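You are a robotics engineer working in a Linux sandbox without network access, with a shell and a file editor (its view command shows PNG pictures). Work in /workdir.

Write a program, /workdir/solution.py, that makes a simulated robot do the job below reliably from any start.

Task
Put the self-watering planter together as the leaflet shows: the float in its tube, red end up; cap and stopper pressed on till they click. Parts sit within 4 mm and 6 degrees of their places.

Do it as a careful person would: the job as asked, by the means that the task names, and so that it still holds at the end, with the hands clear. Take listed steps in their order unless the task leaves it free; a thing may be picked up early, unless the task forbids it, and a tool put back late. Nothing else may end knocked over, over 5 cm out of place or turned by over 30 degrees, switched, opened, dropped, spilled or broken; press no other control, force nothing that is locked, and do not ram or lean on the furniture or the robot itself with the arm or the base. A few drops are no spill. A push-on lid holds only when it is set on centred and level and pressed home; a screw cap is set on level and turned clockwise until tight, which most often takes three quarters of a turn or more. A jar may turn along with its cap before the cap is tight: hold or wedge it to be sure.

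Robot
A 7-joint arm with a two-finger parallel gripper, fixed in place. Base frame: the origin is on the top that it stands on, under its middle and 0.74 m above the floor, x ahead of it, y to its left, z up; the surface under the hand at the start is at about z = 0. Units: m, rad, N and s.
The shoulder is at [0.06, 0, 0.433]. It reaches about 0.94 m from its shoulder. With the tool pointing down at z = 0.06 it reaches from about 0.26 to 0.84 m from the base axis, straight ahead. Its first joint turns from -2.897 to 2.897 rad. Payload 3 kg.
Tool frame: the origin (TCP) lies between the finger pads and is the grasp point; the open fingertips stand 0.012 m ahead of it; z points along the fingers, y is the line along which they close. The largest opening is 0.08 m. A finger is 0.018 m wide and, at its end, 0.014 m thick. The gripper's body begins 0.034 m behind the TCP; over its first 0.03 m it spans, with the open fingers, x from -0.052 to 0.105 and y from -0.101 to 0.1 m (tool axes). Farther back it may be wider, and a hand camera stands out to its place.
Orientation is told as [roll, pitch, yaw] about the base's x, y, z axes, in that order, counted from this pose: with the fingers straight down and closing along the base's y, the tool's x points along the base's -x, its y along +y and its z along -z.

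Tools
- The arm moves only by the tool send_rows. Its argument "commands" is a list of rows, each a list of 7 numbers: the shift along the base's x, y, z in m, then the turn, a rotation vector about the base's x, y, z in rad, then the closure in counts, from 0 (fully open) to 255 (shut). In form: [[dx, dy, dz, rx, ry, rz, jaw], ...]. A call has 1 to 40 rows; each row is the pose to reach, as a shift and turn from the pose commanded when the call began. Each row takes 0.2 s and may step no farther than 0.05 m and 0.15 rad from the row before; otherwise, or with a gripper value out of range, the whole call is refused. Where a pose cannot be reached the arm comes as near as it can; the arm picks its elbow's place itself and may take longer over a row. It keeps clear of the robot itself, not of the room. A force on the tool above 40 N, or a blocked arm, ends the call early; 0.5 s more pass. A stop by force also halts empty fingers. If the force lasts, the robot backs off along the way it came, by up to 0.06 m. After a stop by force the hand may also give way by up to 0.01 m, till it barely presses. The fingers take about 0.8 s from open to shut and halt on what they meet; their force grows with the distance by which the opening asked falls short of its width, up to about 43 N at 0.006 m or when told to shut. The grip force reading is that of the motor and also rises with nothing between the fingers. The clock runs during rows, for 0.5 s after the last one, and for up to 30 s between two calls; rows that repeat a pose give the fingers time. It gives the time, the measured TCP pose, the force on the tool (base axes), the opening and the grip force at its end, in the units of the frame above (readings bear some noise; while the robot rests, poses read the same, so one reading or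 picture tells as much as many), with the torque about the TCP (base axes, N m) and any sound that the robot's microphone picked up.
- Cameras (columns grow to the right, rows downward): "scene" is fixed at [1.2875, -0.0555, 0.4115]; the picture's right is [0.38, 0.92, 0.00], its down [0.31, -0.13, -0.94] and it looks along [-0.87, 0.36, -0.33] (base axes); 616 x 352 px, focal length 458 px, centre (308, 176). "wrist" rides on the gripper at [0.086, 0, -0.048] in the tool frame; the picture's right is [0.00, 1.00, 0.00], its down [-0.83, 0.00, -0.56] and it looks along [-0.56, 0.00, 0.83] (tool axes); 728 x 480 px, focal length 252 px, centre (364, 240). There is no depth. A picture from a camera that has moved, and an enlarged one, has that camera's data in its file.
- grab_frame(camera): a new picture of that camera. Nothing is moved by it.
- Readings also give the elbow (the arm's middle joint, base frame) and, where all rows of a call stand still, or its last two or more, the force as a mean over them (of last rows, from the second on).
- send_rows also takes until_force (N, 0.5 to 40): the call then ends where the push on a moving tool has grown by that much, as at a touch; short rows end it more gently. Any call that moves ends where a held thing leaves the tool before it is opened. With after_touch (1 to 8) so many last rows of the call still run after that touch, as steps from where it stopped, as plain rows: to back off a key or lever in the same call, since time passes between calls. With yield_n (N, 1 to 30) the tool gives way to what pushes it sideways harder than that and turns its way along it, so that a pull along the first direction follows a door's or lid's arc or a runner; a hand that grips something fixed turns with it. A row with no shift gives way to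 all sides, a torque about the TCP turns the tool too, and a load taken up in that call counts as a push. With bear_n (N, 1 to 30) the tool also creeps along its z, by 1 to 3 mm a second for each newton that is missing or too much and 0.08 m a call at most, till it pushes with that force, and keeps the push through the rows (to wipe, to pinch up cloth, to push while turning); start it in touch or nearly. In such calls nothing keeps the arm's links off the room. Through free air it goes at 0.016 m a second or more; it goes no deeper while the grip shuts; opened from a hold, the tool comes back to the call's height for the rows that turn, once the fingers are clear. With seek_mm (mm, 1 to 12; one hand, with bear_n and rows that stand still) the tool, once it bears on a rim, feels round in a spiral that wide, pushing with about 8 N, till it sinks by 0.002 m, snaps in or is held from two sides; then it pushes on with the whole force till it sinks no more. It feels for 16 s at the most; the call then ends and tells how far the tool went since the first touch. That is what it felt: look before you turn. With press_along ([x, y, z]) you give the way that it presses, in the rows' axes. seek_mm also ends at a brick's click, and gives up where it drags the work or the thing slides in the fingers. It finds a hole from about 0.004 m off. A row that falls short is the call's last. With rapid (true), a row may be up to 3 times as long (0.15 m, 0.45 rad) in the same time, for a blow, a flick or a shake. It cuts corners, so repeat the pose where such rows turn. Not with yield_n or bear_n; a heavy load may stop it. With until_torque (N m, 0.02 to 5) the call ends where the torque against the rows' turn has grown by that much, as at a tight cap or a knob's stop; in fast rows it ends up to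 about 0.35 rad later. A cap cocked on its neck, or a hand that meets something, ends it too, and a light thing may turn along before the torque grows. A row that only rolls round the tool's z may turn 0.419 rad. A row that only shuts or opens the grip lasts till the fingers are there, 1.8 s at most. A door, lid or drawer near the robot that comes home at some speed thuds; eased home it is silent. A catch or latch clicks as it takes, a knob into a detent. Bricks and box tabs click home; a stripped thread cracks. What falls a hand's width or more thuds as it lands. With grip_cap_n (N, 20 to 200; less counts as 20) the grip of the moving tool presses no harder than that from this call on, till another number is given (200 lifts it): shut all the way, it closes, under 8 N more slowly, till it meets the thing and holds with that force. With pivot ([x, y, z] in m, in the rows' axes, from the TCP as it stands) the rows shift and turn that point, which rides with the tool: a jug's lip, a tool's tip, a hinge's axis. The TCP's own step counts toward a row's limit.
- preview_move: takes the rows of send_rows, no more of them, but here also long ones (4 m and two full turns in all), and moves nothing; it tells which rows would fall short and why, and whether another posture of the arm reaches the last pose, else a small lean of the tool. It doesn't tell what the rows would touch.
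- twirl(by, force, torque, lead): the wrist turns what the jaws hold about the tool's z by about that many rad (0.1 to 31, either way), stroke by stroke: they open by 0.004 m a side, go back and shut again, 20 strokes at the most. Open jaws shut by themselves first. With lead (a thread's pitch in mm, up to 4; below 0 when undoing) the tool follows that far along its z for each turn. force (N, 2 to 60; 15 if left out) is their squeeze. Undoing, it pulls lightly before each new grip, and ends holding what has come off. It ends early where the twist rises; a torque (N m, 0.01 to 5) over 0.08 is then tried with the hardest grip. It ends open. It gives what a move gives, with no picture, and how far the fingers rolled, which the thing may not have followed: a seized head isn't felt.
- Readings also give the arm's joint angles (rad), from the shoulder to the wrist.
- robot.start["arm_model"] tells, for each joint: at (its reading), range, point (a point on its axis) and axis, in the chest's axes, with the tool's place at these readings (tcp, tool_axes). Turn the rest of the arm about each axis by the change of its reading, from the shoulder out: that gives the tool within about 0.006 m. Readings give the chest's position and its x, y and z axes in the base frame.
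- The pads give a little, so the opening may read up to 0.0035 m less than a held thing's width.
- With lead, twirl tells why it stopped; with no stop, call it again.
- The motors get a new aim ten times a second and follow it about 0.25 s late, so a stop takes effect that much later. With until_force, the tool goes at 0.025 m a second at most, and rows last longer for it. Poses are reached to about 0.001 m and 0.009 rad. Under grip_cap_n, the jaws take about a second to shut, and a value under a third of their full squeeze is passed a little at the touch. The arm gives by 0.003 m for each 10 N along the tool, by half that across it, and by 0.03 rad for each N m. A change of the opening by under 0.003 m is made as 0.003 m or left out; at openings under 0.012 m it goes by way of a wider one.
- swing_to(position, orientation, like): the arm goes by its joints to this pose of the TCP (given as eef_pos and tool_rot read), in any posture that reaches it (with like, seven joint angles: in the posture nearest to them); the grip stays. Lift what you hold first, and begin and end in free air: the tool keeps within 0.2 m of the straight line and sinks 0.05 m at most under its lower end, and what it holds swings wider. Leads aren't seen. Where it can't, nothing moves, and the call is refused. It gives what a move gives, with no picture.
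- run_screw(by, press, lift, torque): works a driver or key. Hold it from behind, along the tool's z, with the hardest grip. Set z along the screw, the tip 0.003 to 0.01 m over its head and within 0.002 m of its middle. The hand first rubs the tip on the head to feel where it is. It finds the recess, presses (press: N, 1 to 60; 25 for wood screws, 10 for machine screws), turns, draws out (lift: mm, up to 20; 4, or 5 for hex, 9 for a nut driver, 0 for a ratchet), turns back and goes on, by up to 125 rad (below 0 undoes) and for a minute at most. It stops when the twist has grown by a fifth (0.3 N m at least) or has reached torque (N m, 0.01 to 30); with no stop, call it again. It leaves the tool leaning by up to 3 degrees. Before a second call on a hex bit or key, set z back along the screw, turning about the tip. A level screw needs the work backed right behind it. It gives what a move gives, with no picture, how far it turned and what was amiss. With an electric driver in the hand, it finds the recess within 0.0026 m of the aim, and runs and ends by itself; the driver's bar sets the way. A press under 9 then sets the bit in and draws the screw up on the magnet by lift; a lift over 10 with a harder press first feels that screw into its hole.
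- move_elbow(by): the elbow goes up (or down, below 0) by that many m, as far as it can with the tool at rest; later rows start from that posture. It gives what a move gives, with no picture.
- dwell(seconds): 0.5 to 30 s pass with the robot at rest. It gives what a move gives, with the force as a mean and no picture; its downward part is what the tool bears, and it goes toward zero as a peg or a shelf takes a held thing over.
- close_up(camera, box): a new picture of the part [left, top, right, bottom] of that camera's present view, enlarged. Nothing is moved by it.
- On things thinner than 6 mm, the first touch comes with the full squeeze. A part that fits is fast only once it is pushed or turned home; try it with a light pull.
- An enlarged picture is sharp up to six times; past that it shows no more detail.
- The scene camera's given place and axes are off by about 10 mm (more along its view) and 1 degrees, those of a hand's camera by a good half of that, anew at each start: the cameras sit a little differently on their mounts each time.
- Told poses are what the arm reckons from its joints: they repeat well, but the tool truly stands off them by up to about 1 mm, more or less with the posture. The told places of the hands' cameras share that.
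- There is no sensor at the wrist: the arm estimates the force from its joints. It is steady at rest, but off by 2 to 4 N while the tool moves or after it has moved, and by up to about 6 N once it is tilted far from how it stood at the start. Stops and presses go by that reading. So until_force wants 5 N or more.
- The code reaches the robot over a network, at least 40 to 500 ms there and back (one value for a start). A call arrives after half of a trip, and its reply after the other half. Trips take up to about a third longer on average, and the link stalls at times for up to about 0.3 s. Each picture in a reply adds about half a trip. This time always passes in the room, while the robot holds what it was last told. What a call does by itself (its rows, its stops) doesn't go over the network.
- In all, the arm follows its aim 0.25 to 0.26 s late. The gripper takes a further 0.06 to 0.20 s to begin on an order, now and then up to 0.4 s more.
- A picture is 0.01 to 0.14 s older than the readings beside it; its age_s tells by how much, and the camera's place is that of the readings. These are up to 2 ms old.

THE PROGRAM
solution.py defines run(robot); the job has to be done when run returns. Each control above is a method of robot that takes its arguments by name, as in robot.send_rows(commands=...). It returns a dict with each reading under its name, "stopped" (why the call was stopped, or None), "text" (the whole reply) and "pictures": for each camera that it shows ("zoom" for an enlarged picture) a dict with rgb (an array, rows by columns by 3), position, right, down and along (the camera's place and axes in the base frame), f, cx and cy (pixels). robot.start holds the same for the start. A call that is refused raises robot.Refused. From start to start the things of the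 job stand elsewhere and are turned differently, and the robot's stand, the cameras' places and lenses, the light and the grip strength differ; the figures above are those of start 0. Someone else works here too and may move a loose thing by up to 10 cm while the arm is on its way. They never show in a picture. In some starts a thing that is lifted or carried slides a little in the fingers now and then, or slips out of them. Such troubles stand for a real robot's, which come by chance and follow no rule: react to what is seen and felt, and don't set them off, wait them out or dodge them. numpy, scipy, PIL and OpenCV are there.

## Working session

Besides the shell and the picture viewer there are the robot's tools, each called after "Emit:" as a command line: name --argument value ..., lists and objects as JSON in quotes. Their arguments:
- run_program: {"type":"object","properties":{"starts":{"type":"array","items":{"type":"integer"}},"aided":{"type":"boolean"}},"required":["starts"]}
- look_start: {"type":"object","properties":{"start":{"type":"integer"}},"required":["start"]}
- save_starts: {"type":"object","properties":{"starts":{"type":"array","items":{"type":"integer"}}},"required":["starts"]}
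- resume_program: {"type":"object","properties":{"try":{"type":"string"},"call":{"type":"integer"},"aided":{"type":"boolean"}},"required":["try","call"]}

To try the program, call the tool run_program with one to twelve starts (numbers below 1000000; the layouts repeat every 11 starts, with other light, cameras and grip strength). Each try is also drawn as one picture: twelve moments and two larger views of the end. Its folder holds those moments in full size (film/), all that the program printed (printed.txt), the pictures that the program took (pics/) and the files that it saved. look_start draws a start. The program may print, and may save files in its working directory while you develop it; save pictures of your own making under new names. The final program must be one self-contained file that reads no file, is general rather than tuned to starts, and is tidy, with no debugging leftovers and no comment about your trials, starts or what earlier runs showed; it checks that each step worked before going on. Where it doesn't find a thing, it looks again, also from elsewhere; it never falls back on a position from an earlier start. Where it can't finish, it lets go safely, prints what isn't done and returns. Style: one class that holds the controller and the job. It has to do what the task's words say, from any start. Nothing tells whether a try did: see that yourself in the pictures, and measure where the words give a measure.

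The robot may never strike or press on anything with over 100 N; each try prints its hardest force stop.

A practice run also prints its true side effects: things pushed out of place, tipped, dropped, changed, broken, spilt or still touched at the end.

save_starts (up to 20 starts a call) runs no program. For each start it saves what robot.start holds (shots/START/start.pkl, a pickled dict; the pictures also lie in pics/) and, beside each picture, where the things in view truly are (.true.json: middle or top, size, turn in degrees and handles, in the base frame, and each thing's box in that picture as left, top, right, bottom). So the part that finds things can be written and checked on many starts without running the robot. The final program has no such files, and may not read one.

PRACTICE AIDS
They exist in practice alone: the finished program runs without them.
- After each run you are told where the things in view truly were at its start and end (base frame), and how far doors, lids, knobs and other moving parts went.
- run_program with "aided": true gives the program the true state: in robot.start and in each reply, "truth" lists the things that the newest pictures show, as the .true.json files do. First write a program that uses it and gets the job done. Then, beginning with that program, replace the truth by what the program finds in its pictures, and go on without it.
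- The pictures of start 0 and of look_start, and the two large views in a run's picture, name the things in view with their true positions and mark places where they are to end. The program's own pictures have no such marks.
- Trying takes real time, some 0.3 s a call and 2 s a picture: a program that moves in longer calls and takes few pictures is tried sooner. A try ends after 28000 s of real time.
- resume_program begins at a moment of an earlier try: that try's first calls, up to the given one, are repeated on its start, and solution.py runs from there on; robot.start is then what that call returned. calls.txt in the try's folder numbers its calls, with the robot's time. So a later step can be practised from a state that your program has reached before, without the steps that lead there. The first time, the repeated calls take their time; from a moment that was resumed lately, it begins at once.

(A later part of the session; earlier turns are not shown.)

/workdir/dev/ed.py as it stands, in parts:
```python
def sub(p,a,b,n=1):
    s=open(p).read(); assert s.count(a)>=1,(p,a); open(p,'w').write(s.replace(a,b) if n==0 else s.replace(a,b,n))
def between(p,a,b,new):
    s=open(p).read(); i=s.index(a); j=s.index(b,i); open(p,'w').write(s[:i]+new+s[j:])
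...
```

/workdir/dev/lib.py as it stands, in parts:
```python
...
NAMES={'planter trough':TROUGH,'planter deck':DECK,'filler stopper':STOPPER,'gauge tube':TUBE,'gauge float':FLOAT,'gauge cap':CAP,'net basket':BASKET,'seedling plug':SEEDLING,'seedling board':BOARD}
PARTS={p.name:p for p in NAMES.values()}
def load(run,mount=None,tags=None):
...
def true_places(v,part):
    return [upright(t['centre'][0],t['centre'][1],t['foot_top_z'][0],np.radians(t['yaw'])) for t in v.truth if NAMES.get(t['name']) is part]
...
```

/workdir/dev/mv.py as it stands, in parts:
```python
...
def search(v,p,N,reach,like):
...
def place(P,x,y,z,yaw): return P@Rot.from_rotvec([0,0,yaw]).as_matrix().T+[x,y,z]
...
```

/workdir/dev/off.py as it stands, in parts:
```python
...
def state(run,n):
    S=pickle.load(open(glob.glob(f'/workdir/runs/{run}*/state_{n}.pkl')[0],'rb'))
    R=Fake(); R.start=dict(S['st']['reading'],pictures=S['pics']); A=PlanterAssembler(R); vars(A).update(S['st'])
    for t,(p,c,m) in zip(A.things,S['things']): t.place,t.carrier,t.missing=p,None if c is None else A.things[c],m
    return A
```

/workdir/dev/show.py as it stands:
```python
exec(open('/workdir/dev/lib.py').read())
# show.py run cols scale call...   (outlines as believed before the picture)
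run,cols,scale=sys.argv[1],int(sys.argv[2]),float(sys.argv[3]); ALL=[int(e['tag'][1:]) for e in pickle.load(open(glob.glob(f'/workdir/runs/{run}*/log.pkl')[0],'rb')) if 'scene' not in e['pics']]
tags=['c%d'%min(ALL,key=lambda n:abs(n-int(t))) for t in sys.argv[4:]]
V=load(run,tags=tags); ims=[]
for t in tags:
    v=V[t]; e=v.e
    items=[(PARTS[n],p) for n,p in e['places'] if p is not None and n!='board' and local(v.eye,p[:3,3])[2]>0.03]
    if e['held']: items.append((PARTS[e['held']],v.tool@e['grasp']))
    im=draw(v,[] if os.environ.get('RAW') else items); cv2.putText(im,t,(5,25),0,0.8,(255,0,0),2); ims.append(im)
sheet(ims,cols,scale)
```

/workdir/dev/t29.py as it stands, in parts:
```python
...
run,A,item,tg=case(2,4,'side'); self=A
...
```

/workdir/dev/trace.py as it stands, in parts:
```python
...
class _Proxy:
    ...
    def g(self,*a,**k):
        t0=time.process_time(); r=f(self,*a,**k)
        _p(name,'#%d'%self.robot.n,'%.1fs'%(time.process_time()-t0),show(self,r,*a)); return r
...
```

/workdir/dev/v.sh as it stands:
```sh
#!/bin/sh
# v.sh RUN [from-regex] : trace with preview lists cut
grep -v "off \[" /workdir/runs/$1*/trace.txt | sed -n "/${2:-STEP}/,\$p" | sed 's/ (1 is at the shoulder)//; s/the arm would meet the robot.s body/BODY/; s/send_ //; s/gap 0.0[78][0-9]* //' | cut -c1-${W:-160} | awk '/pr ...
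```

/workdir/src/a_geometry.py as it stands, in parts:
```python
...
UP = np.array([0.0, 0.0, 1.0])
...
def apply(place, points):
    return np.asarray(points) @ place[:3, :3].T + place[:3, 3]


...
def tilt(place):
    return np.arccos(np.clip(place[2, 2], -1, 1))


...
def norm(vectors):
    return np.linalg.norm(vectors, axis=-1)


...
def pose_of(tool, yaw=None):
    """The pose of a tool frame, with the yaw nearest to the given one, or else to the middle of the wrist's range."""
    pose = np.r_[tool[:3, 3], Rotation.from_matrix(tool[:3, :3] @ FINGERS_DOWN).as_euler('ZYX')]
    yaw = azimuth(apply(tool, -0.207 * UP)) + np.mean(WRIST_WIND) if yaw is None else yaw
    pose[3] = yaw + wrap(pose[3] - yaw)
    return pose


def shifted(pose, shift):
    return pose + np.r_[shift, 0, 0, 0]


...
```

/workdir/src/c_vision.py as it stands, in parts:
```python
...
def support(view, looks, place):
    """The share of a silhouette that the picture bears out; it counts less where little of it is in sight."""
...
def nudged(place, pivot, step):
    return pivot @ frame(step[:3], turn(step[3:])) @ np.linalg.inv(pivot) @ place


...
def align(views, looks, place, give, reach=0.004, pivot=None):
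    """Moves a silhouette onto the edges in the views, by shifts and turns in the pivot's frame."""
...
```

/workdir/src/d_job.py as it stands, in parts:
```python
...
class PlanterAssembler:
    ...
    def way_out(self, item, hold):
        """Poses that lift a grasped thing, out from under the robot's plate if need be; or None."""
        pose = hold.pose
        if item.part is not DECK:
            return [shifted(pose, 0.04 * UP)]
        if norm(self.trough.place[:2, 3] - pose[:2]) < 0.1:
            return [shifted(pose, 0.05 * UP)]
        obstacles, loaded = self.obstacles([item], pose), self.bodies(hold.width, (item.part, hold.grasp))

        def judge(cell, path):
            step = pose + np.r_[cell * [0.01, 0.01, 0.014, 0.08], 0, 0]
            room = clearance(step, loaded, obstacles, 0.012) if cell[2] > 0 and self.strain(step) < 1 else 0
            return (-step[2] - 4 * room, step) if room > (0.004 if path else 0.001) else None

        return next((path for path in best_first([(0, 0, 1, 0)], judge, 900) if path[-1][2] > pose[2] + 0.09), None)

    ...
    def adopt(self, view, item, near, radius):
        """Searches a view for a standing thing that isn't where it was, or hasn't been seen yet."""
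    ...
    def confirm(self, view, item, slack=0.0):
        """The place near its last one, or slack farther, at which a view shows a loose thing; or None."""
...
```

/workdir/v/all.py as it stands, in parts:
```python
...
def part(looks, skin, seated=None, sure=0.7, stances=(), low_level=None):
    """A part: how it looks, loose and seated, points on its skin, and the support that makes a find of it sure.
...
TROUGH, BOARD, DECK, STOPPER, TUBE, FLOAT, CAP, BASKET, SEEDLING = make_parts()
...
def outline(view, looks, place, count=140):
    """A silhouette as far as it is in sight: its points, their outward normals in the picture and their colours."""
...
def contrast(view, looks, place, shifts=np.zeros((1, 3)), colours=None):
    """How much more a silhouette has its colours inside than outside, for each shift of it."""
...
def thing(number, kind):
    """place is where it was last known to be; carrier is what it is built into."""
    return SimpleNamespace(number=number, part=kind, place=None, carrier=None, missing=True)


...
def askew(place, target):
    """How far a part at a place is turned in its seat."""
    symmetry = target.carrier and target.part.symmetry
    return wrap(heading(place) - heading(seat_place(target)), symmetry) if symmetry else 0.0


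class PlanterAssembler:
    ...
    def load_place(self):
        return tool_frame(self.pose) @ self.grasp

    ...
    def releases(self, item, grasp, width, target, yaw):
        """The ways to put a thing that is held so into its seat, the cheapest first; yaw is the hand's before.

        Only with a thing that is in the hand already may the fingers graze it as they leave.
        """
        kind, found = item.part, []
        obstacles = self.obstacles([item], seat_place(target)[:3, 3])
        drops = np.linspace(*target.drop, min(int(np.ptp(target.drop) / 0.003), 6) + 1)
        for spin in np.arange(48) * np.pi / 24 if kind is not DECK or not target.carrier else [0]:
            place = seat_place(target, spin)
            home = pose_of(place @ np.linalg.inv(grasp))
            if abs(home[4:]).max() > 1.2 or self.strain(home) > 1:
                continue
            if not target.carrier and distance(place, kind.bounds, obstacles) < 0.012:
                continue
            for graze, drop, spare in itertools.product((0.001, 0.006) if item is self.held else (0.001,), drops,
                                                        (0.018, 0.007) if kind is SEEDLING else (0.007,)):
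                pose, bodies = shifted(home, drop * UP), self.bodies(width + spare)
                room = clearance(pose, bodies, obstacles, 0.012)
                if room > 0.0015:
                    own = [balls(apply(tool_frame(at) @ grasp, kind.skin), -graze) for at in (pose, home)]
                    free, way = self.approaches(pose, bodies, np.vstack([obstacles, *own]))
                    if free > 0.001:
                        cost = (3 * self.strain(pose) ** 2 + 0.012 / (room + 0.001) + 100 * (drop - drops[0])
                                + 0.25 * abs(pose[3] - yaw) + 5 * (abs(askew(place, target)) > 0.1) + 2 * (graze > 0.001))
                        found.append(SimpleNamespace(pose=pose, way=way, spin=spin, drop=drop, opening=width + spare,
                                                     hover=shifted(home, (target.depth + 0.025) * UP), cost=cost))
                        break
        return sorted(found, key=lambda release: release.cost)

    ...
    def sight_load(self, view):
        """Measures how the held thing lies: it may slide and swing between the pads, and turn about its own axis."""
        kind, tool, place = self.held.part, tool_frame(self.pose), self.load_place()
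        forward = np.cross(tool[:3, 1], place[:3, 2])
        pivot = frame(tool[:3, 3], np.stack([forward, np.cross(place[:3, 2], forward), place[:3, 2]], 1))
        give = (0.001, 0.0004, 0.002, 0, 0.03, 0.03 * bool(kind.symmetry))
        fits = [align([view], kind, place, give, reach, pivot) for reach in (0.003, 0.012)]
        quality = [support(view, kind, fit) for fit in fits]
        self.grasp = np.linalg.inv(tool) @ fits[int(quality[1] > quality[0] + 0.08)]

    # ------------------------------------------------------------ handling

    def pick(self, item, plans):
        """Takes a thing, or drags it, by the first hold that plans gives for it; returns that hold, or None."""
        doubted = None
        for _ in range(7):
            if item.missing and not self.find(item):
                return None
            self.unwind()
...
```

```bash
cd /workdir; W=175 dev/v.sh 045_start210 | awk '/STEP .* tube/{p=1} p' | head -64
```

```text
STEP #68 tube
plan #69 0.9s ('tube', (array([0.544, 0.235, 0.1  , 2.229, 0.   , 0.   ]), np.float64(0.04), array([0., 0., 1.]), np.float64(0.85)))
   #70 t174 [0.311 0.268 0.16 ] [ 2.25 -0.1   0.  ] gap 0.0403 F [-0.2, -0.7, 0.4] q [ 0.5  0.2  0.3  2.8  0.3  0.2 -1.7]    
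   #71 t177 [0.544 0.235 0.155] [ 2.23 -0.    0.  ] gap 0.0403 F [1.1, 0.1, 0.1] q [ 0.4  0.5  0.   2.2 -0.   0.4 -1.8]    
refresh #72 0.2s (True, 'tube@[0.543 0.235 0.061] err[-1.7  0.4 -0. ] tilt0.0/0')
   #73 t178 [0.543 0.236 0.155] [ 2.23 -0.   -0.  ] gap 0.0403 F [1.0, 1.6, 0.4] q [ 0.4  0.5  0.   2.2 -0.   0.4 -1.8]    
   #74 t182 [0.543 0.235 0.1  ] [ 2.23  0.   -0.  ] gap 0.0403 F [0.2, -0.2, 0.2] q [ 0.4  0.6  0.   2.2 -0.   0.3 -1.7] 7   
between_fingers #75 0.1s (np.True_, 'tube@[0.543 0.235 0.061] err[-1.7  0.4 -0. ] tilt0.0/0')
   #76 t184 [0.543 0.235 0.1  ] [2.23 0.   0.  ] gap 0.0227 F [-1.1, -0.3, 1.5] q [ 0.4  0.6  0.   2.2 -0.   0.3 -1.7]    
   #77 t186 [0.543 0.236 0.14 ] [ 2.23 -0.    0.  ] gap 0.0214 F [-1.5, -0.9, -0.8] q [ 0.4  0.5  0.   2.2 -0.   0.4 -1.7]    
pick #77 8.6s (True, 'tube', '')
low_way #77 0.4s [[0.54, 0.24, 0.14, 2.23], [0.49, 0.25, 0.14, 2.24]]
   #79 t190 [0.418 0.271 0.18 ] [ 2.25  0.   -0.  ] gap 0.0214 F [-0.6, 0.2, -0.8] q [ 0.5  0.2  0.1  2.6 -0.1  0.3 -1.6]    
sight_load #80 0.0s ('tube@[0.418 0.272 0.139] err[-8.1 11.8 16.8] tilt0.4/14', np.float64(0.38))
sight_planter #80 0.1s (np.True_, 'deck@[0.311 0.267 0.07 ] err[-1.8 -0.5  0.3] dyaw0.2 tilt0.0/0')
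   #81 t193 [0.419 0.269 0.173] [ 2.24 -0.    0.  ] gap 0.0211 F [-0.8, 1.2, 2.4] q [ 0.5  0.3  0.1  2.6 -0.1  0.3 -1.6] 15  row 5: touch 
lower #81 0.0s (False, 'tube', array([-0.1,  0. , 70.9]), 0, array([ 2.25, -0.01,  0.  ]))
   #82 t194 [0.419 0.268 0.179] [ 2.24 -0.    0.  ] gap 0.0211 F [-0.6, 0.6, -0.6] q [ 0.5  0.2  0.1  2.6 -0.1  0.3 -1.6]    
low_way #82 0.2s [[0.42, 0.27, 0.18, 2.24], [0.42, 0.27, 0.18, 2.25]]
   #84 t197 [0.42  0.269 0.181] [ 2.25 -0.    0.  ] gap 0.0211 F [0.3, -1.2, -0.3] q [ 0.5  0.2  0.1  2.6 -0.1  0.3 -1.6]    
sight_load #85 0.0s ('tube@[0.419 0.27  0.14 ] err[-6.6 13.3 16.2] tilt0.0/15', np.float64(0.33))
sight_planter #85 0.1s (np.True_, 'deck@[0.311 0.268 0.07 ] err[-2.  -0.5  0.3] dyaw0.1 tilt0.0/0')
   #86 t200 [0.419 0.269 0.173] [ 2.24 -0.    0.  ] gap 0.0211 F [-0.1, 0.4, 0.2] q [ 0.5  0.3  0.1  2.6 -0.1  0.3 -1.5] 15  row 6: touch 
lower #86 0.0s (False, 'tube', array([-0.2,  0.6, 69.9]), 0, array([ 2.25, -0.  ,  0.  ]))
   #87 t201 [0.419 0.268 0.181] [ 2.24 -0.    0.  ] gap 0.0211 F [-1.2, -0.4, -1.3] q [ 0.5  0.2  0.1  2.6 -0.1  0.3 -1.6]    
low_way #87 0.2s [[0.42, 0.27, 0.18, 2.24], [0.42, 0.27, 0.18, 2.25]]
   #89 t204 [0.419 0.268 0.181] [ 2.24 -0.    0.  ] gap 0.0211 F [-1.1, -0.4, -1.3] q [ 0.5  0.2  0.1  2.6 -0.1  0.3 -1.6]    
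insert #89 3.8s (False, 'tube')
low_way #89 0.6s [[0.42, 0.27, 0.18, 2.24], [0.51, 0.09, 0.18, 2.23]]
   #91 t210 [0.512 0.087 0.129] [ 2.23 -0.    0.  ] gap 0.0211 F [-1.4, -1.5, -1.1] q [ 0.2  0.4  0.   2.5 -0.   0.2 -2. ]    
sight_load #92 0.0s ('tube@[0.509 0.087 0.084] err[-8.5 13.9 11. ] tilt0.7/16', np.float64(0.39))
   #93 t213 [0.515 0.089 0.111] [ 2.23 -0.02 -0.  ] gap 0.0211 F [-0.2, -1.1, -0.6] q [ 0.1  0.5  0.   2.5 -0.   0.2 -2. ] 15   
   #94 t214 [0.515 0.09  0.108] [ 2.23 -0.02 -0.  ] gap 0.0211 F [0.2, 0.9, 0.9] q [ 0.2  0.5  0.   2.5  0.   0.2 -2.1] 6  row 4: touch 
   #95 t216 [0.515 0.089 0.109] [ 2.23 -0.02 -0.  ] gap 0.0211 F [-0.7, 1.8, 1.3] q [ 0.2  0.5  0.   2.5  0.   0.2 -2.1] 6  row 4: touch 
lower #95 0.0s (False, 'tube', array([-0.2,  0.1, 12.2]), 0, array([ 2.23, -0.02,  0.  ]))
   #96 t217 [0.515 0.089 0.128] [ 2.23 -0.02 -0.  ] gap 0.0211 F [-0.6, 0.8, -0.5] q [ 0.2  0.4  0.   2.5  0.   0.3 -2.1]    
low_way #96 0.2s [[0.52, 0.09, 0.13, 2.23], [0.52, 0.09, 0.13, 2.23]]
   #98 t220 [0.516 0.09  0.132] [ 2.22 -0.01  0.01] gap 0.0211 F [0.9, -0.1, -1.2] q [ 0.2  0.4  0.   2.5  0.   0.3 -2. ]    
sight_load #99 0.0s ('tube@[0.513 0.089 0.088] err[-8.2 12.5 12.6] tilt0.7/16', np.float64(0.37))
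   #100 t223 [0.514 0.089 0.11 ] [ 2.22 -0.02 -0.01] gap 0.0211 F [-1.1, -1.5, -1.0] q [ 0.2  0.5  0.   2.5  0.   0.2 -2.1] 15   
   #101 t224 [0.515 0.09  0.109] [ 2.22 -0.02 -0.01] gap 0.0211 F [0.2, 0.2, 0.3] q [ 0.2  0.5  0.   2.5  0.   0.2 -2.1] 6  row 4: touch 
   #102 t226 [0.515 0.09  0.109] [ 2.22 -0.02 -0.01] gap 0.0211 F [-0.5, 0.7, 0.3] q [ 0.2  0.5  0.   2.5  0.   0.2 -2.1] 6  row 4: touch 
lower #102 0.0s (False, 'tube', array([-0.3,  0. , 12.5]), 0, array([ 2.23, -0.02,  0.  ]))
   #103 t227 [0.515 0.089 0.132] [ 2.22 -0.02 -0.01] gap 0.0211 F [-0.4, 0.4, -0.3] q [ 0.1  0.4  0.   2.5  0.   0.3 -2.1]    
low_way #103 0.2s [[0.51, 0.09, 0.13, 2.23], [0.52, 0.09, 0.13, 2.23]]
   #105 t230 [0.516 0.089 0.132] [ 2.22 -0.02  0.01] gap 0.0211 F [-0.2, 1.2, -1.3] q [ 0.2  0.4  0.   2.5  0.   0.3 -2.1]    
sight_load #106 0.0s ('tube@[0.512 0.088 0.087] err[-8.8 12.2 12.2] tilt0.4/16', np.float64(0.43))
   #107 t233 [0.515 0.091 0.11 ] [ 2.22 -0.03 -0.  ] gap 0.0211 F [-1.5, -0.2, -1.8] q [ 0.1  0.5  0.   2.5  0.   0.2 -2.1] 15   
   #108 t234 [0.515 0.091 0.109] [ 2.22 -0.03  0.  ] gap 0.0211 F [-0.4, -0.2, -0.2] q [ 0.1  0.5  0.   2.5  0.   0.2 -2.1] 6  row 4: touch 
   #109 t236 [0.515 0.09  0.109] [ 2.22 -0.03  0.  ] gap 0.0211 F [-1.0, -1.1, -0.2] q [ 0.1  0.5  0.   2.5  0.   0.2 -2.1] 6  row 4: touch 
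lower #109 0.0s (False, 'tube', array([ 0.1,  0.5, 12.5]), 0, array([ 2.23, -0.03,  0.  ]))
   #110 t237 [0.514 0.09  0.131] [ 2.22 -0.03  0.  ] gap 0.0211 F [0.6, 1.1, 0.6] q [ 0.1  0.4  0.1  2.5  0.   0.3 -2.1]    
low_way #110 0.2s [[0.51, 0.09, 0.13, 2.22], [0.52, 0.09, 0.13, 2.23]]
   #112 t240 [0.516 0.09  0.132] [ 2.22 -0.02 -0.  ] gap 0.0211 F [1.8, -0.4, -0.2] q [ 0.1  0.4  0.1  2.5  0.   0.3 -2.1]    
sight_load #113 0.0s ('tube@[0.513 0.089 0.088] err[-8.6 11.7 12.6] tilt0.5/15', np.float64(0.35))
   #114 t243 [0.515 0.09  0.11 ] [ 2.22 -0.03  0.  ] gap 0.0211 F [-0.7, -0.2, -0.2] q [ 0.1  0.5  0.1  2.5  0.   0.2 -2.1] 15   
   #115 t244 [0.515 0.09  0.109] [ 2.22 -0.03  0.  ] gap 0.0211 F [0.4, -0.2, 1.4] q [ 0.1  0.5  0.1  2.5  0.   0.2 -2.1] 6  row 4: touch 
   #116 t246 [0.515 0.091 0.109] [ 2.22 -0.03  0.  ] gap 0.0211 F [0.6, -0.1, 0.5] q [ 0.1  0.5  0.1  2.5  0.   0.2 -2.1] 6  row 3: touch 
lower #116 0.0s (False, 'tube', array([-0.2,  0.6, 12.7]), 0, array([ 2.23, -0.03, -0.  ]))
   #117 t247 [0.515 0.09  0.131] [ 2.22 -0.03  0.  ] gap 0.0211 F [0.2, -1.0, -0.2] q [ 0.1  0.4  0.1  2.5  0.   0.3 -2.1]    
low_way #117 0.2s [[0.52, 0.09, 0.13, 2.22], [0.52, 0.09, 0.13, 2.23]]
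   #119 t250 [0.515 0.09  0.131] [ 2.22 -0.03  0.  ] gap 0.0211 F [0.1, -1.0, -0.4] q [ 0.1  0.4  0.1  2.5  0.   0.3 -2.1]    
sight_load #120 0.0s ('tube@[0.513 0.089 0.088] err[-7.4 11.6 12.7] tilt0.7/15', np.float64(0.38))
   #121 t253 [0.514 0.091 0.109] [ 2.22 -0.04  0.  ] gap 0.0211 F [-0.3, -1.1, -0.6] q [ 0.1  0.5  0.1  2.5  0.   0.2 -2.1] 15   
```

```bash
cd /workdir; W=175 dev/v.sh 045_start210 | awk '/STEP .* tube/{p=1} p' | sed -n '65,400p' | grep -v "low_way\|sight_load" | cut -c1-150 | awk '!/^   #/ || /touch|blocked|left/' | tail -50; cd dev; python3 show.py 045_start210 3 0.6 75 80 85 92 150 250
```

```text
   #165 t316 [0.59  0.091 0.11 ] [ 2.22 -0.08  0.  ] gap 0.0211 F [-0.2, -0.4, 0.6] q [-0.   0.6  0.1  2.2 -0.   0.4 -2.1] 6  row 4: touch 
lower #165 0.0s (False, 'tube', array([ 0.1,  0. , 14. ]), 0, array([ 2.23, -0.07,  0.  ]))
   #171 t325 [0.59  0.091 0.109] [ 2.23 -0.08  0.  ] gap 0.0211 F [1.1, -0.5, 1.3] q [-0.   0.6  0.2  2.2 -0.1  0.4 -2.1] 6  row 3: touch 
   #172 t327 [0.591 0.091 0.109] [ 2.23 -0.08  0.  ] gap 0.0211 F [0.0, 0.4, 1.8] q [-0.   0.6  0.2  2.2 -0.1  0.4 -2.1] 6  row 4: touch 
lower #172 0.0s (False, 'tube', array([ 0.5,  0.7, 13.8]), 0, array([ 2.23, -0.08,  0.  ]))
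insert #173 5.9s (False, 'tube')
   #174 t330 [0.59  0.091 0.109] [ 2.23 -0.08  0.  ] gap 0.0211 F [1.4, -0.1, 0.3] q [-0.   0.6  0.2  2.2 -0.1  0.4 -2.1] 6  row 6: touch 
find_planter #179 0.7s (True, 'trough@[0.311 0.267 0.035] err[-0.7 -1.4 -0. ] dyaw0.8 tilt0.0/0')
locate 3 7 0.88 [0.571 0.115 0.015] 86
find #189 8.5s (True, 'tube@[0.571 0.115 0.015] err[-1.4  1.   0.2] tilt85.9/86')
plan #190 1.1s ('tube', (array([ 0.554,  0.151,  0.018,  1.788,  0.3  , -0.   ]), np.float64(0.045), array([0., 0., 1.]), np.float64(4.78)))
refresh #193 0.2s (True, 'tube@[0.57  0.114 0.015] err[-1.9  0.4  0.2] tilt85.9/86')
between_fingers #196 0.1s (np.True_, 'tube@[0.57  0.114 0.015] err[-1.9  0.4  0.2] tilt85.9/86')
pick #198 18.2s (True, 'tube', 'aside')
   #203 t398 [0.514 0.088 0.091] [ 1.85 -1.2  -0.02] gap 0.0221 F [0.0, 0.9, 2.9] q [-1.2  1.3  0.9  2.1  0.   0.9 -2.2] 6  row 8: touch 
lower #203 0.0s (True, 'tube', array([-0.3, -0.3,  1.6]), 0, array([ 1.83, -1.2 ,  0.  ]))
insert #205 1.3s (True, 'tube')
locate 3 1 0.9 [0.513 0.088 0.052] 0
find #215 7.9s (True, 'tube@[0.513 0.088 0.052] err[-0.5 -0.1  0. ] tilt0.0/0')
plan #216 1.0s ('tube', (array([ 0.513,  0.088,  0.091, -0.   ,  0.   ,  0.   ]), np.float64(0.04), array([0., 0., 1.]), np.float64(0.85)))
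refresh #219 1.1s (True, 'tube@[0.514 0.088 0.052] err[0.6 0.  0. ] tilt0.0/0')
between_fingers #222 0.1s (np.True_, 'tube@[0.514 0.088 0.052] err[0.6 0.  0. ] tilt0.0/0')
pick #224 17.7s (True, 'tube', '')
sight_planter #227 0.1s (np.True_, 'deck@[0.312 0.268 0.07 ] err[-0.6 -0.4  0.3] dyaw0.2 tilt0.0/0')
   #229 t463 [0.421 0.269 0.102] [ 0.02 -0.   -0.  ] gap 0.0224 F [0.5, 0.7, 0.9] q [ 0.3  0.5  0.2  2.5 -0.6  0.2  1.1] 6  row 27: touch 
lower #229 0.0s (True, 'tube', array([ 0.4, -0.5, -0.5]), 0, array([ 0.02, -0.  ,  0.  ]))
insert #231 1.6s (True, 'tube')
inspect #232 0.1s (True, 'tube@[0.421 0.269 0.062] err[ 0.8  0.4 -0.2] tilt0.0/0', array([ 0.4, -0.5,  0. ]))
STEP #232 float
plan #233 10.6s ('float', (array([ 0.561,  0.232,  0.094,  0.   , -0.12 ,  0.   ]), np.float64(0.03), array([0., 0., 1.]), np.float64(3.59)))
refresh #236 0.3s (True, 'float@[0.561 0.232 0.053] err[-0.5  0.2  0. ] tilt0.0/0')
between_fingers #239 0.1s (np.True_, 'float@[0.561 0.232 0.053] err[-0.5  0.2  0. ] tilt0.0/0')
pick #241 19.5s (True, 'float', '')
sight_planter #244 0.1s (np.True_, 'deck@[0.312 0.267 0.07 ] err[0.2 0.2 0.3] dyaw0.1 tilt0.0/0')
lower #246 0.0s (True, 'float', array([-0.2, -0.2, 30.7]), 31, array([ 0.02, -0.09, -0.  ]))
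insert #248 1.6s (True, 'float')
inspect #249 0.1s (True, 'float@[0.42  0.269 0.058] err[ 1.4  0.6 -0.2] tilt0.0/0', array([-0.2, -0.2,  0. ]))
STEP #249 cap
plan #249 0.0s ('cap', None)
plan #249 0.0s ('cap', None)
plan #249 0.0s ('cap', None)
pick #249 6.5s (False, 'cap', '')
plan_shove #249 19.1s None
pick #249 19.1s (False, 'cap', '')
plan #249 0.0s ('cap', None)
plan #249 0.0s ('cap', None)
plan #249 0.0s ('cap', None)
pick #249 6.3s (False, 'cap', '')
plan_shove #249 18.7s None
pick #249 18.7s (False, 'cap', '')
```

View /workdir/v/a.png

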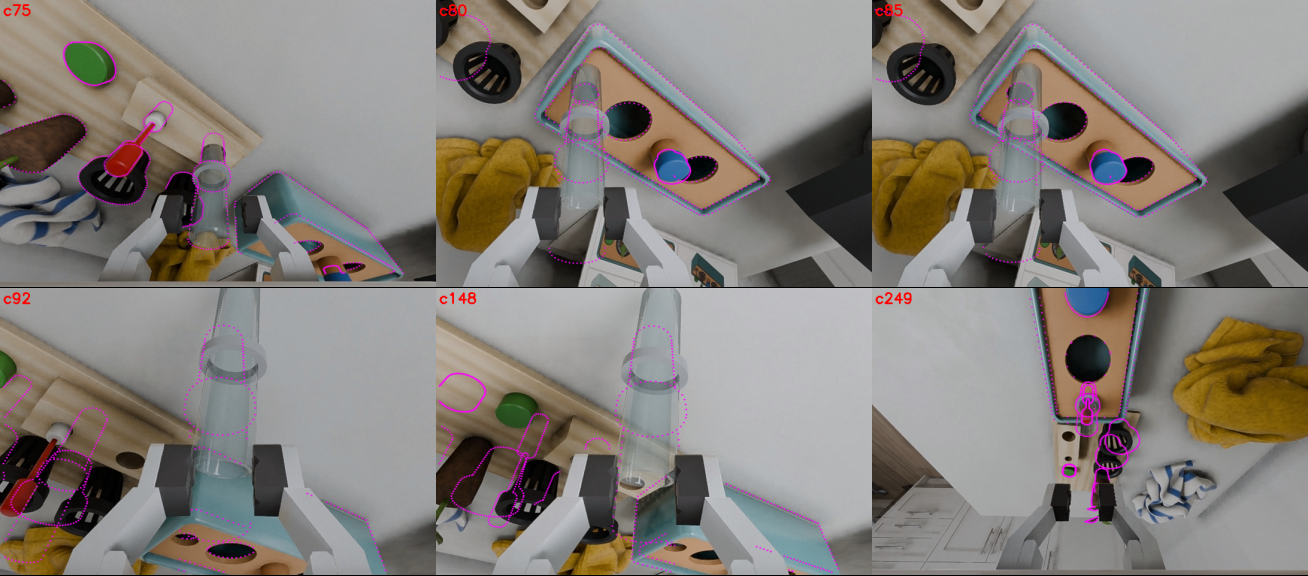

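```bash
cd /workdir; grep -h "^sight_load" runs/03[3-9]*/trace.txt runs/04*/trace.txt | python3 -c "
import sys,re,collections,numpy as np
d=collections.defaultdict(list)
for l in sys.stdin:
    m=re.search(r\"'(\w+)@.*err\[(.*?)\].*float64\(([\d.]+)\)\",l)
    if m: d[m[1]].append((np.linalg.norm([float(x) for x in m[2].split()]),float(m[3])))
for k,v in d.items():
    v=np.array(v); g=v[v[:,0]<4]; b=v[v[:,0]>=4]
    print(k,len(g),np.percentile(g[:,1],[0,5,25,50]).round(2),'bad',len(b),sorted(set(map(tuple,b.round(1).tolist())))[:12])
"; grep -n "RACK\b\|TUBE_SOCKET" src/b_parts.py | head; sed -n 68,106p src/b_parts.py
```

```text
deck 36 [0.42 0.48 0.71 0.86] bad 0 []
stopper 26 [0.63 0.69 0.81 0.84] bad 1 [(4.1, 1.0)]
tube 28 [0.72 0.73 0.8  0.84] bad 14 [(18.2, 0.4), (18.5, 0.4), (18.5, 0.5), (18.6, 0.4), (18.7, 0.4), (18.7, 0.5), (19.0, 0.4), (19.2, 0.4), (19.4, 0.4), (19.5, 0.4), (19.6, 0.4), (19.7, 0.4)]
float 26 [0.83 0.83 0.91 0.94] bad 1 [(4.1, 0.9)]
cap 33 [0.95 0.97 1.   1.  ] bad 0 []
basket 53 [0.25 0.57 0.71 0.76] bad 0 []
seedling 57 [0.41 0.45 0.56 0.68] bad 0 []
8:RACK = box((-0.113, -0.01), (-0.065, -0.025), (0.009, 0.035))
9:TUBE_SOCKET = np.array([-0.09, -0.045, 0.009])
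52:                 np.vstack([board_top, box_skin(RACK)]), sure=0.5)
                   sure=0.7, stances=gentle(0.0105))

    collar = lathe((0.0155, 0.0535), (0.0155, 0.0585))
    tube = part(shape('tube', [(lathe((0.009, 0), (0.01125, 0.0025), (0.01125, 0.104)), 'glass'), (collar, 'grey')]),
                np.vstack([round_skin((0.01125, 0), (0.01125, 0.104)), ring(0.0155, 0.056)]),
                shape('tube', [(collar, 'smoke'), (lathe((0.01125, 0.0585), (0.01125, 0.104)), 'clear')]),
                sure=0.66, stances=gentle(0.079), low_level=0.012)

    knob = (lathe((0.005, 0.0685), (0.006, 0.0695), (0.006, 0.086), (0.0045, 0.088)), 'red')
    float_ = part(shape('float', [knob, (lathe((0.002, 0.036), (0.002, 0.0685)), 'red'),
                                  (lathe((0.007, 0), (0.007, 0.035)), 'clear')]),
                  round_skin((0.007, 0), (0.007, 0.036), (0.002, 0.038), (0.002, 0.066), (0.006, 0.0685),
                             (0.006, 0.088), (0, 0.088)),
                  shape('float', [(knob[0], 'pink')]), sure=0.5, stances=gentle(0.072),
                  low_level=0.006)

    cap = part(shape('cap', [(lathe((0.015, 0), (0.015, 0.013), (0.014, 0.014)), 'green')]),
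               round_skin((0.015, 0), (0.015, 0.014), (0, 0.014)), sure=0.7, stances=gentle(0.003))

    rim = (lathe((0.029, 0.035), (0.029, 0.046)), 'black')
    basket = part(shape('basket', [rim, (lathe((0.0188, 0), (0.0223, 0.035)), 'black')]),
                  round_skin((0.0188, 0), (0.0223, 0.035), (0.029, 0.035), (0.029, 0.046), (0.021, 0.046)),
                  shape('basket', [rim]), sure=0.72, stances=gentle(0.038), low_level=0.01)

    leaves = [(np.reshape(rim_mm, (-1, 3)) / 1000, 'green') for rim_mm in (
        (-0.5, 0, 79, 5.5, 1, 81.5, 11.5, 5.5, 87, 11.5, 11.5, 91, 7.5, 20, 93.5,
         0, 33, 94.5, -5, 23, 94, -10.5, 12.5, 93, -11, 5.5, 87.5, -6.5, 1.5, 83),
        (0, -1.5, 79, -7, -2.5, 81.5, -11, -8, 85.5, -10.5, -14.5, 89, -5.5, -23.5, 90,
         0, -33.5, 91, 5.5, -24, 90, 10, -16.5, 89, 12, -9, 85.5, 9, -3.5, 80.5))]
    leaf = np.vstack([ring(share, 0, count=20) * [0.013, 0.018, 0] + [0, 0.018, 0] for share in (1, 0.5)])
    leaf[:, 2] = np.interp(leaf[:, 1], (0, 0.006, 0.0125, 0.036), (0.077, 0.0855, 0.09, 0.093))
    crown = ((0.0186, 0.042), (0.0182, 0.051), (0.0165, 0.053))
    plug = round_skin((0.0144, 0), *crown, (0.002, 0.053), (0.002, 0.078))
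    under_leaves = ((0, 0.8, 0.041), (0.15, 0.87, 0.041), (0.3, 0.73, 0.041), (1, 0.66, 0.043), (9, 0.0, 0.0485))
    seedling = part(shape('seedling', [(lathe((0.0134, 0), (0.0144, 0.001), *crown), 'soil')] + leaves, symmetry=np.pi),
                    np.vstack([plug, leaf, leaf * [1, -1, 1]]),
                    shape('seedling', [(lathe(*crown), 'soil')] + leaves, symmetry=np.pi),
                    sure=0.55, stances=under_leaves, low_level=0.015)
    return trough, board, deck, stopper, tube, float_, cap, basket, seedling
```

```bash
cd /workdir; grep -n "^def nudged" -A32 src/c_vision.py; cat > /tmp/e.py <<'E'
exec(open('dev/ed.py').read())
between(D,"        fits = [align([view], kind, place, give, reach, pivot) for reach in (0.003, 0.012)]","    # ------------------------------------------------------------ handling","""        starts = [(0, place, 0.003), (0.08, place, 0.012)] + [
            (0.15, nudged(place, pivot, np.array([0, 0, -slide, 0, swing, 0])), 0.006)
            for slide, swing in itertools.product((0, 0.008, 0.016), (0, -0.2, 0.2))]
        best = -1
        for doubt, start, reach in starts:
            if best < 0.85 - doubt:
                fit = align([view], kind, start, give, reach, pivot)
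                quality = support(view, kind, fit) - doubt
                if quality > best:
                    best, self.grasp = quality, np.linalg.inv(tool) @ fit

""")
sub(D,"""                                + 0.25 * abs(pose[3] - yaw) + 5 * (abs(askew(place, target)) > 0.1) + 2 * (graze > 0.001))""","""                                + 0.25 * abs(pose[3] - yaw) + 5 * (abs(askew(place, target)) > 0.1)
                                + 2 * (graze > 0.001))""")
E
python3 /tmp/e.py; cd dev; cat > t69.py <<'E'
from off import *
import re,collections
res=collections.defaultdict(list)
A=state('045_start208',263)
for d in sorted(glob.glob('/workdir/runs/04[45]_*')+glob.glob('/workdir/runs/03[34]_*')):
    if not os.path.exists(d+'/log.pkl'): continue
    run=os.path.basename(d); old={}
    for l in open(d+'/trace.txt'):
        m=re.match(r"sight_load #(\d+).*'(\w+)@.*err\[(.*?)\].*float64\(([\d.]+)\)",l)
        if m: old['c'+m[1]]=(m[2],np.linalg.norm([float(x) for x in m[3].split()]))
    V=load(run,tags=list(old))
    for t,v in V.items():
        e=v.e
        if not e['held']: continue
        A.held=thing(0,PARTS[e['held']]); A.grasp=e['grasp']; A.pose=pose_of(v.tool)
        t0=time.time(); A.sight_load(v); dt=time.time()-t0
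        c=apply(A.load_place(),A.held.part.middle)
        tr=[np.array(x['centre']) for x in e['truth'] if NAMES.get(x['name']) is A.held.part]
        if not tr: continue
        err=min(norm(c-x) for x in tr)*1000
        res[e['held']].append((err,old[t][1],dt))
        if abs(err-old[t][1])>1.5: print(run,t,e['held'],round(err,1),round(old[t][1],1),round(tilt(A.load_place())*57.3),round(support(v,A.held.part,A.load_place()),2))
for k,v in res.items(): print(k,len(v),np.mean(v,0))
E
timeout 570 python3 t69.py
```

```text
206:def nudged(place, pivot, step):
207-    return pivot @ frame(step[:3], turn(step[3:])) @ np.linalg.inv(pivot) @ place
208-
209-
210-def robust_step(terms, misfit, give, moved, scale):
211-    """One reweighted least-squares step; give is how far each unknown is expected to stray from where it began."""
212-    terms, step = terms * give, np.zeros(len(give))
213-    for _ in range(5):
214-        weighted = terms.T / (1 + ((misfit - terms @ step) / scale) ** 2)
215-        step = np.linalg.solve(weighted @ terms + np.eye(len(give)), weighted @ misfit - moved / (give + 1e-12))
216-    return step * give
217-
218-
219-def align(views, looks, place, give, reach=0.004, pivot=None):
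220-    """Moves a silhouette onto the edges in the views, by shifts and turns in the pivot's frame."""
221-    pivot = upright(*apply(place, looks.middle)) if pivot is None else pivot
222-    if looks.name != 'seedling':
223-        return pulled(views, looks, place, give, reach, pivot)
224-    fits = (pulled(views, looks, place @ upright(0, 0, 0, flip), give, reach, pivot) for flip in (0, np.pi))
225-    return max(fits, key=lambda fit: sum(support(view, looks, fit) for view in views))
226-
227-
228-def pulled(views, looks, place, give, reach, pivot):
229-    give, moved = np.array(give, float), np.zeros(6)
230-    for share in (1, 0.7, 0.4, 0.2, 0.1):
231-        terms = [edge_terms(view, looks, place, reach * share) for view in views]
232-        misfit, points, gradient = map(np.concatenate, zip(*terms))
233-        if len(misfit) > 10:
234-            step = robust_step(motion_terms(points, gradient, pivot), misfit, give, moved,
235-                               max(0.4, np.median(abs(misfit))))
236-            place, moved = nudged(place, pivot, step), moved + step
237-    return place
238-
045_start208 c211 seedling 3.2 1.4 0 0.0
045_start210 c80 tube 6.0 22.1 13 0.57
045_start210 c85 tube 8.5 22.0 10 0.58
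045_start210 c99 tube 2.3 19.6 15 0.62
045_start210 c113 tube 2.2 19.2 15 0.6
045_start210 c120 tube 2.1 18.7 14 0.65
045_start210 c127 tube 2.1 19.0 14 0.57
045_start210 c141 tube 2.3 18.5 14 0.58
045_start210 c155 tube 1.8 18.6 13 0.6
deck 34 [1.335 1.329 0.059]
stopper 26 [1.642 1.727 0.037]
tube 41 [4.485 7.687 0.059]
float 26 [1.872 1.862 0.026]
cap 32 [1.289 1.29  0.021]
basket 51 [1.449 1.433 0.07 ]
seedling 54 [1.631 1.594 0.265]
```

```bash
cd /workdir; sed -i 's/            (0.15, nudged(place, pivot/            (0.1, nudged(place, pivot/' src/d_job.py; cat > /tmp/e.py <<'E'
exec(open('dev/ed.py').read())
sub(D,"""            return [shifted(pose, 0.04 * UP)]
        if norm(self.trough""","""            return [shifted(pose, (0.06 if item.part in (TUBE, FLOAT) else 0.04) * UP)]
        if norm(self.trough""")
E
python3 /tmp/e.py; cd dev; cat > t70.py <<'E'
from off import *
import re,collections
rows=[]
A=state('045_start208',263)
for d in sorted(glob.glob('/workdir/runs/045_*')+glob.glob('/workdir/runs/033_*')):
    if not os.path.exists(d+'/log.pkl'): continue
    run=os.path.basename(d)
    tags=['c'+m[1] for l in open(d+'/trace.txt') if (m:=re.match(r"refresh #(\d+)",l))]
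    V=load(run,tags=tags)
    for t,v in V.items():
        p=[p for n,p in v.e['places'] if n=='board'][0]
        if p is None: continue
        sh=outline(v,BOARD,p).share
        if sh<0.3 or norm(p[:3,3]-v.eye[:3,3])>0.45: continue
        A.board.place=p; f=A.confirm(v,A.board); c=contrast(v,BOARD,p)[0]
        tr=true_places(v,BOARD); moved=norm(tr[0][:2,3]-p[:2,3]) if tr else -1
        g=align([v],BOARD,p,(0.005,0.005,0,0,0,0.1))
        rows.append((sh,support(v,BOARD,g),c,moved))
        if f is None or moved>0.006:
            ok=A.adopt(v,A.board,p[:3,3],0.13)
            print(run,t,np.round(rows[-1],3),ok, ok and tr and round(norm(tr[0][:2,3]-A.board.place[:2,3]),3))
rows=np.array(rows); print(len(rows),np.percentile(rows,[0,5,25,50],axis=0))
E
timeout 570 python3 t70.py
```

```text
033_start33 c69 [0.893 0.424 0.42  0.023] True 0.001
033_start33 c86 [0.936 0.366 0.448 0.023] True 0.002
033_start33 c103 [0.464 0.476 0.536 0.023] True 0.002
033_start33 c121 [1.    0.324 0.385 0.023] True 0.002
033_start33 c138 [0.821 0.417 0.492 0.023] True 0.001
033_start33 c155 [0.743 0.327 0.383 0.023] True 0.001
033_start33 c173 [0.407 0.333 0.279 0.023] False False
045_start202 c194 [0.471 0.274 0.305 0.002] False False
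045_start206 c76 [0.729 0.556 0.5   0.007] True 0.003
045_start206 c98 [0.95  0.555 0.371 0.007] True 0.001
045_start206 c115 [1.    0.586 0.282 0.007] True 0.001
045_start206 c132 [0.836 0.667 0.367 0.007] True 0.002
045_start206 c150 [0.464 0.202 0.357 0.007] False False
045_start206 c167 [0.721 0.566 0.452 0.007] True 0.0
045_start206 c185 [0.6   0.607 0.451 0.007] True 0.002
045_start206 c203 [0.379 0.321 0.426 0.007] False False
045_start210 c193 [0.529 0.472 0.144 0.039] True 0.002
045_start210 c219 [0.85  0.202 0.154 0.039] True 0.003
045_start210 c236 [0.95  0.12  0.195 0.039] True 0.001
160 [[0.336 0.12  0.144 0.   ]
 [0.393 0.333 0.308 0.   ]
 [0.543 0.522 0.532 0.001]
 [0.721 0.603 0.694 0.002]]
```

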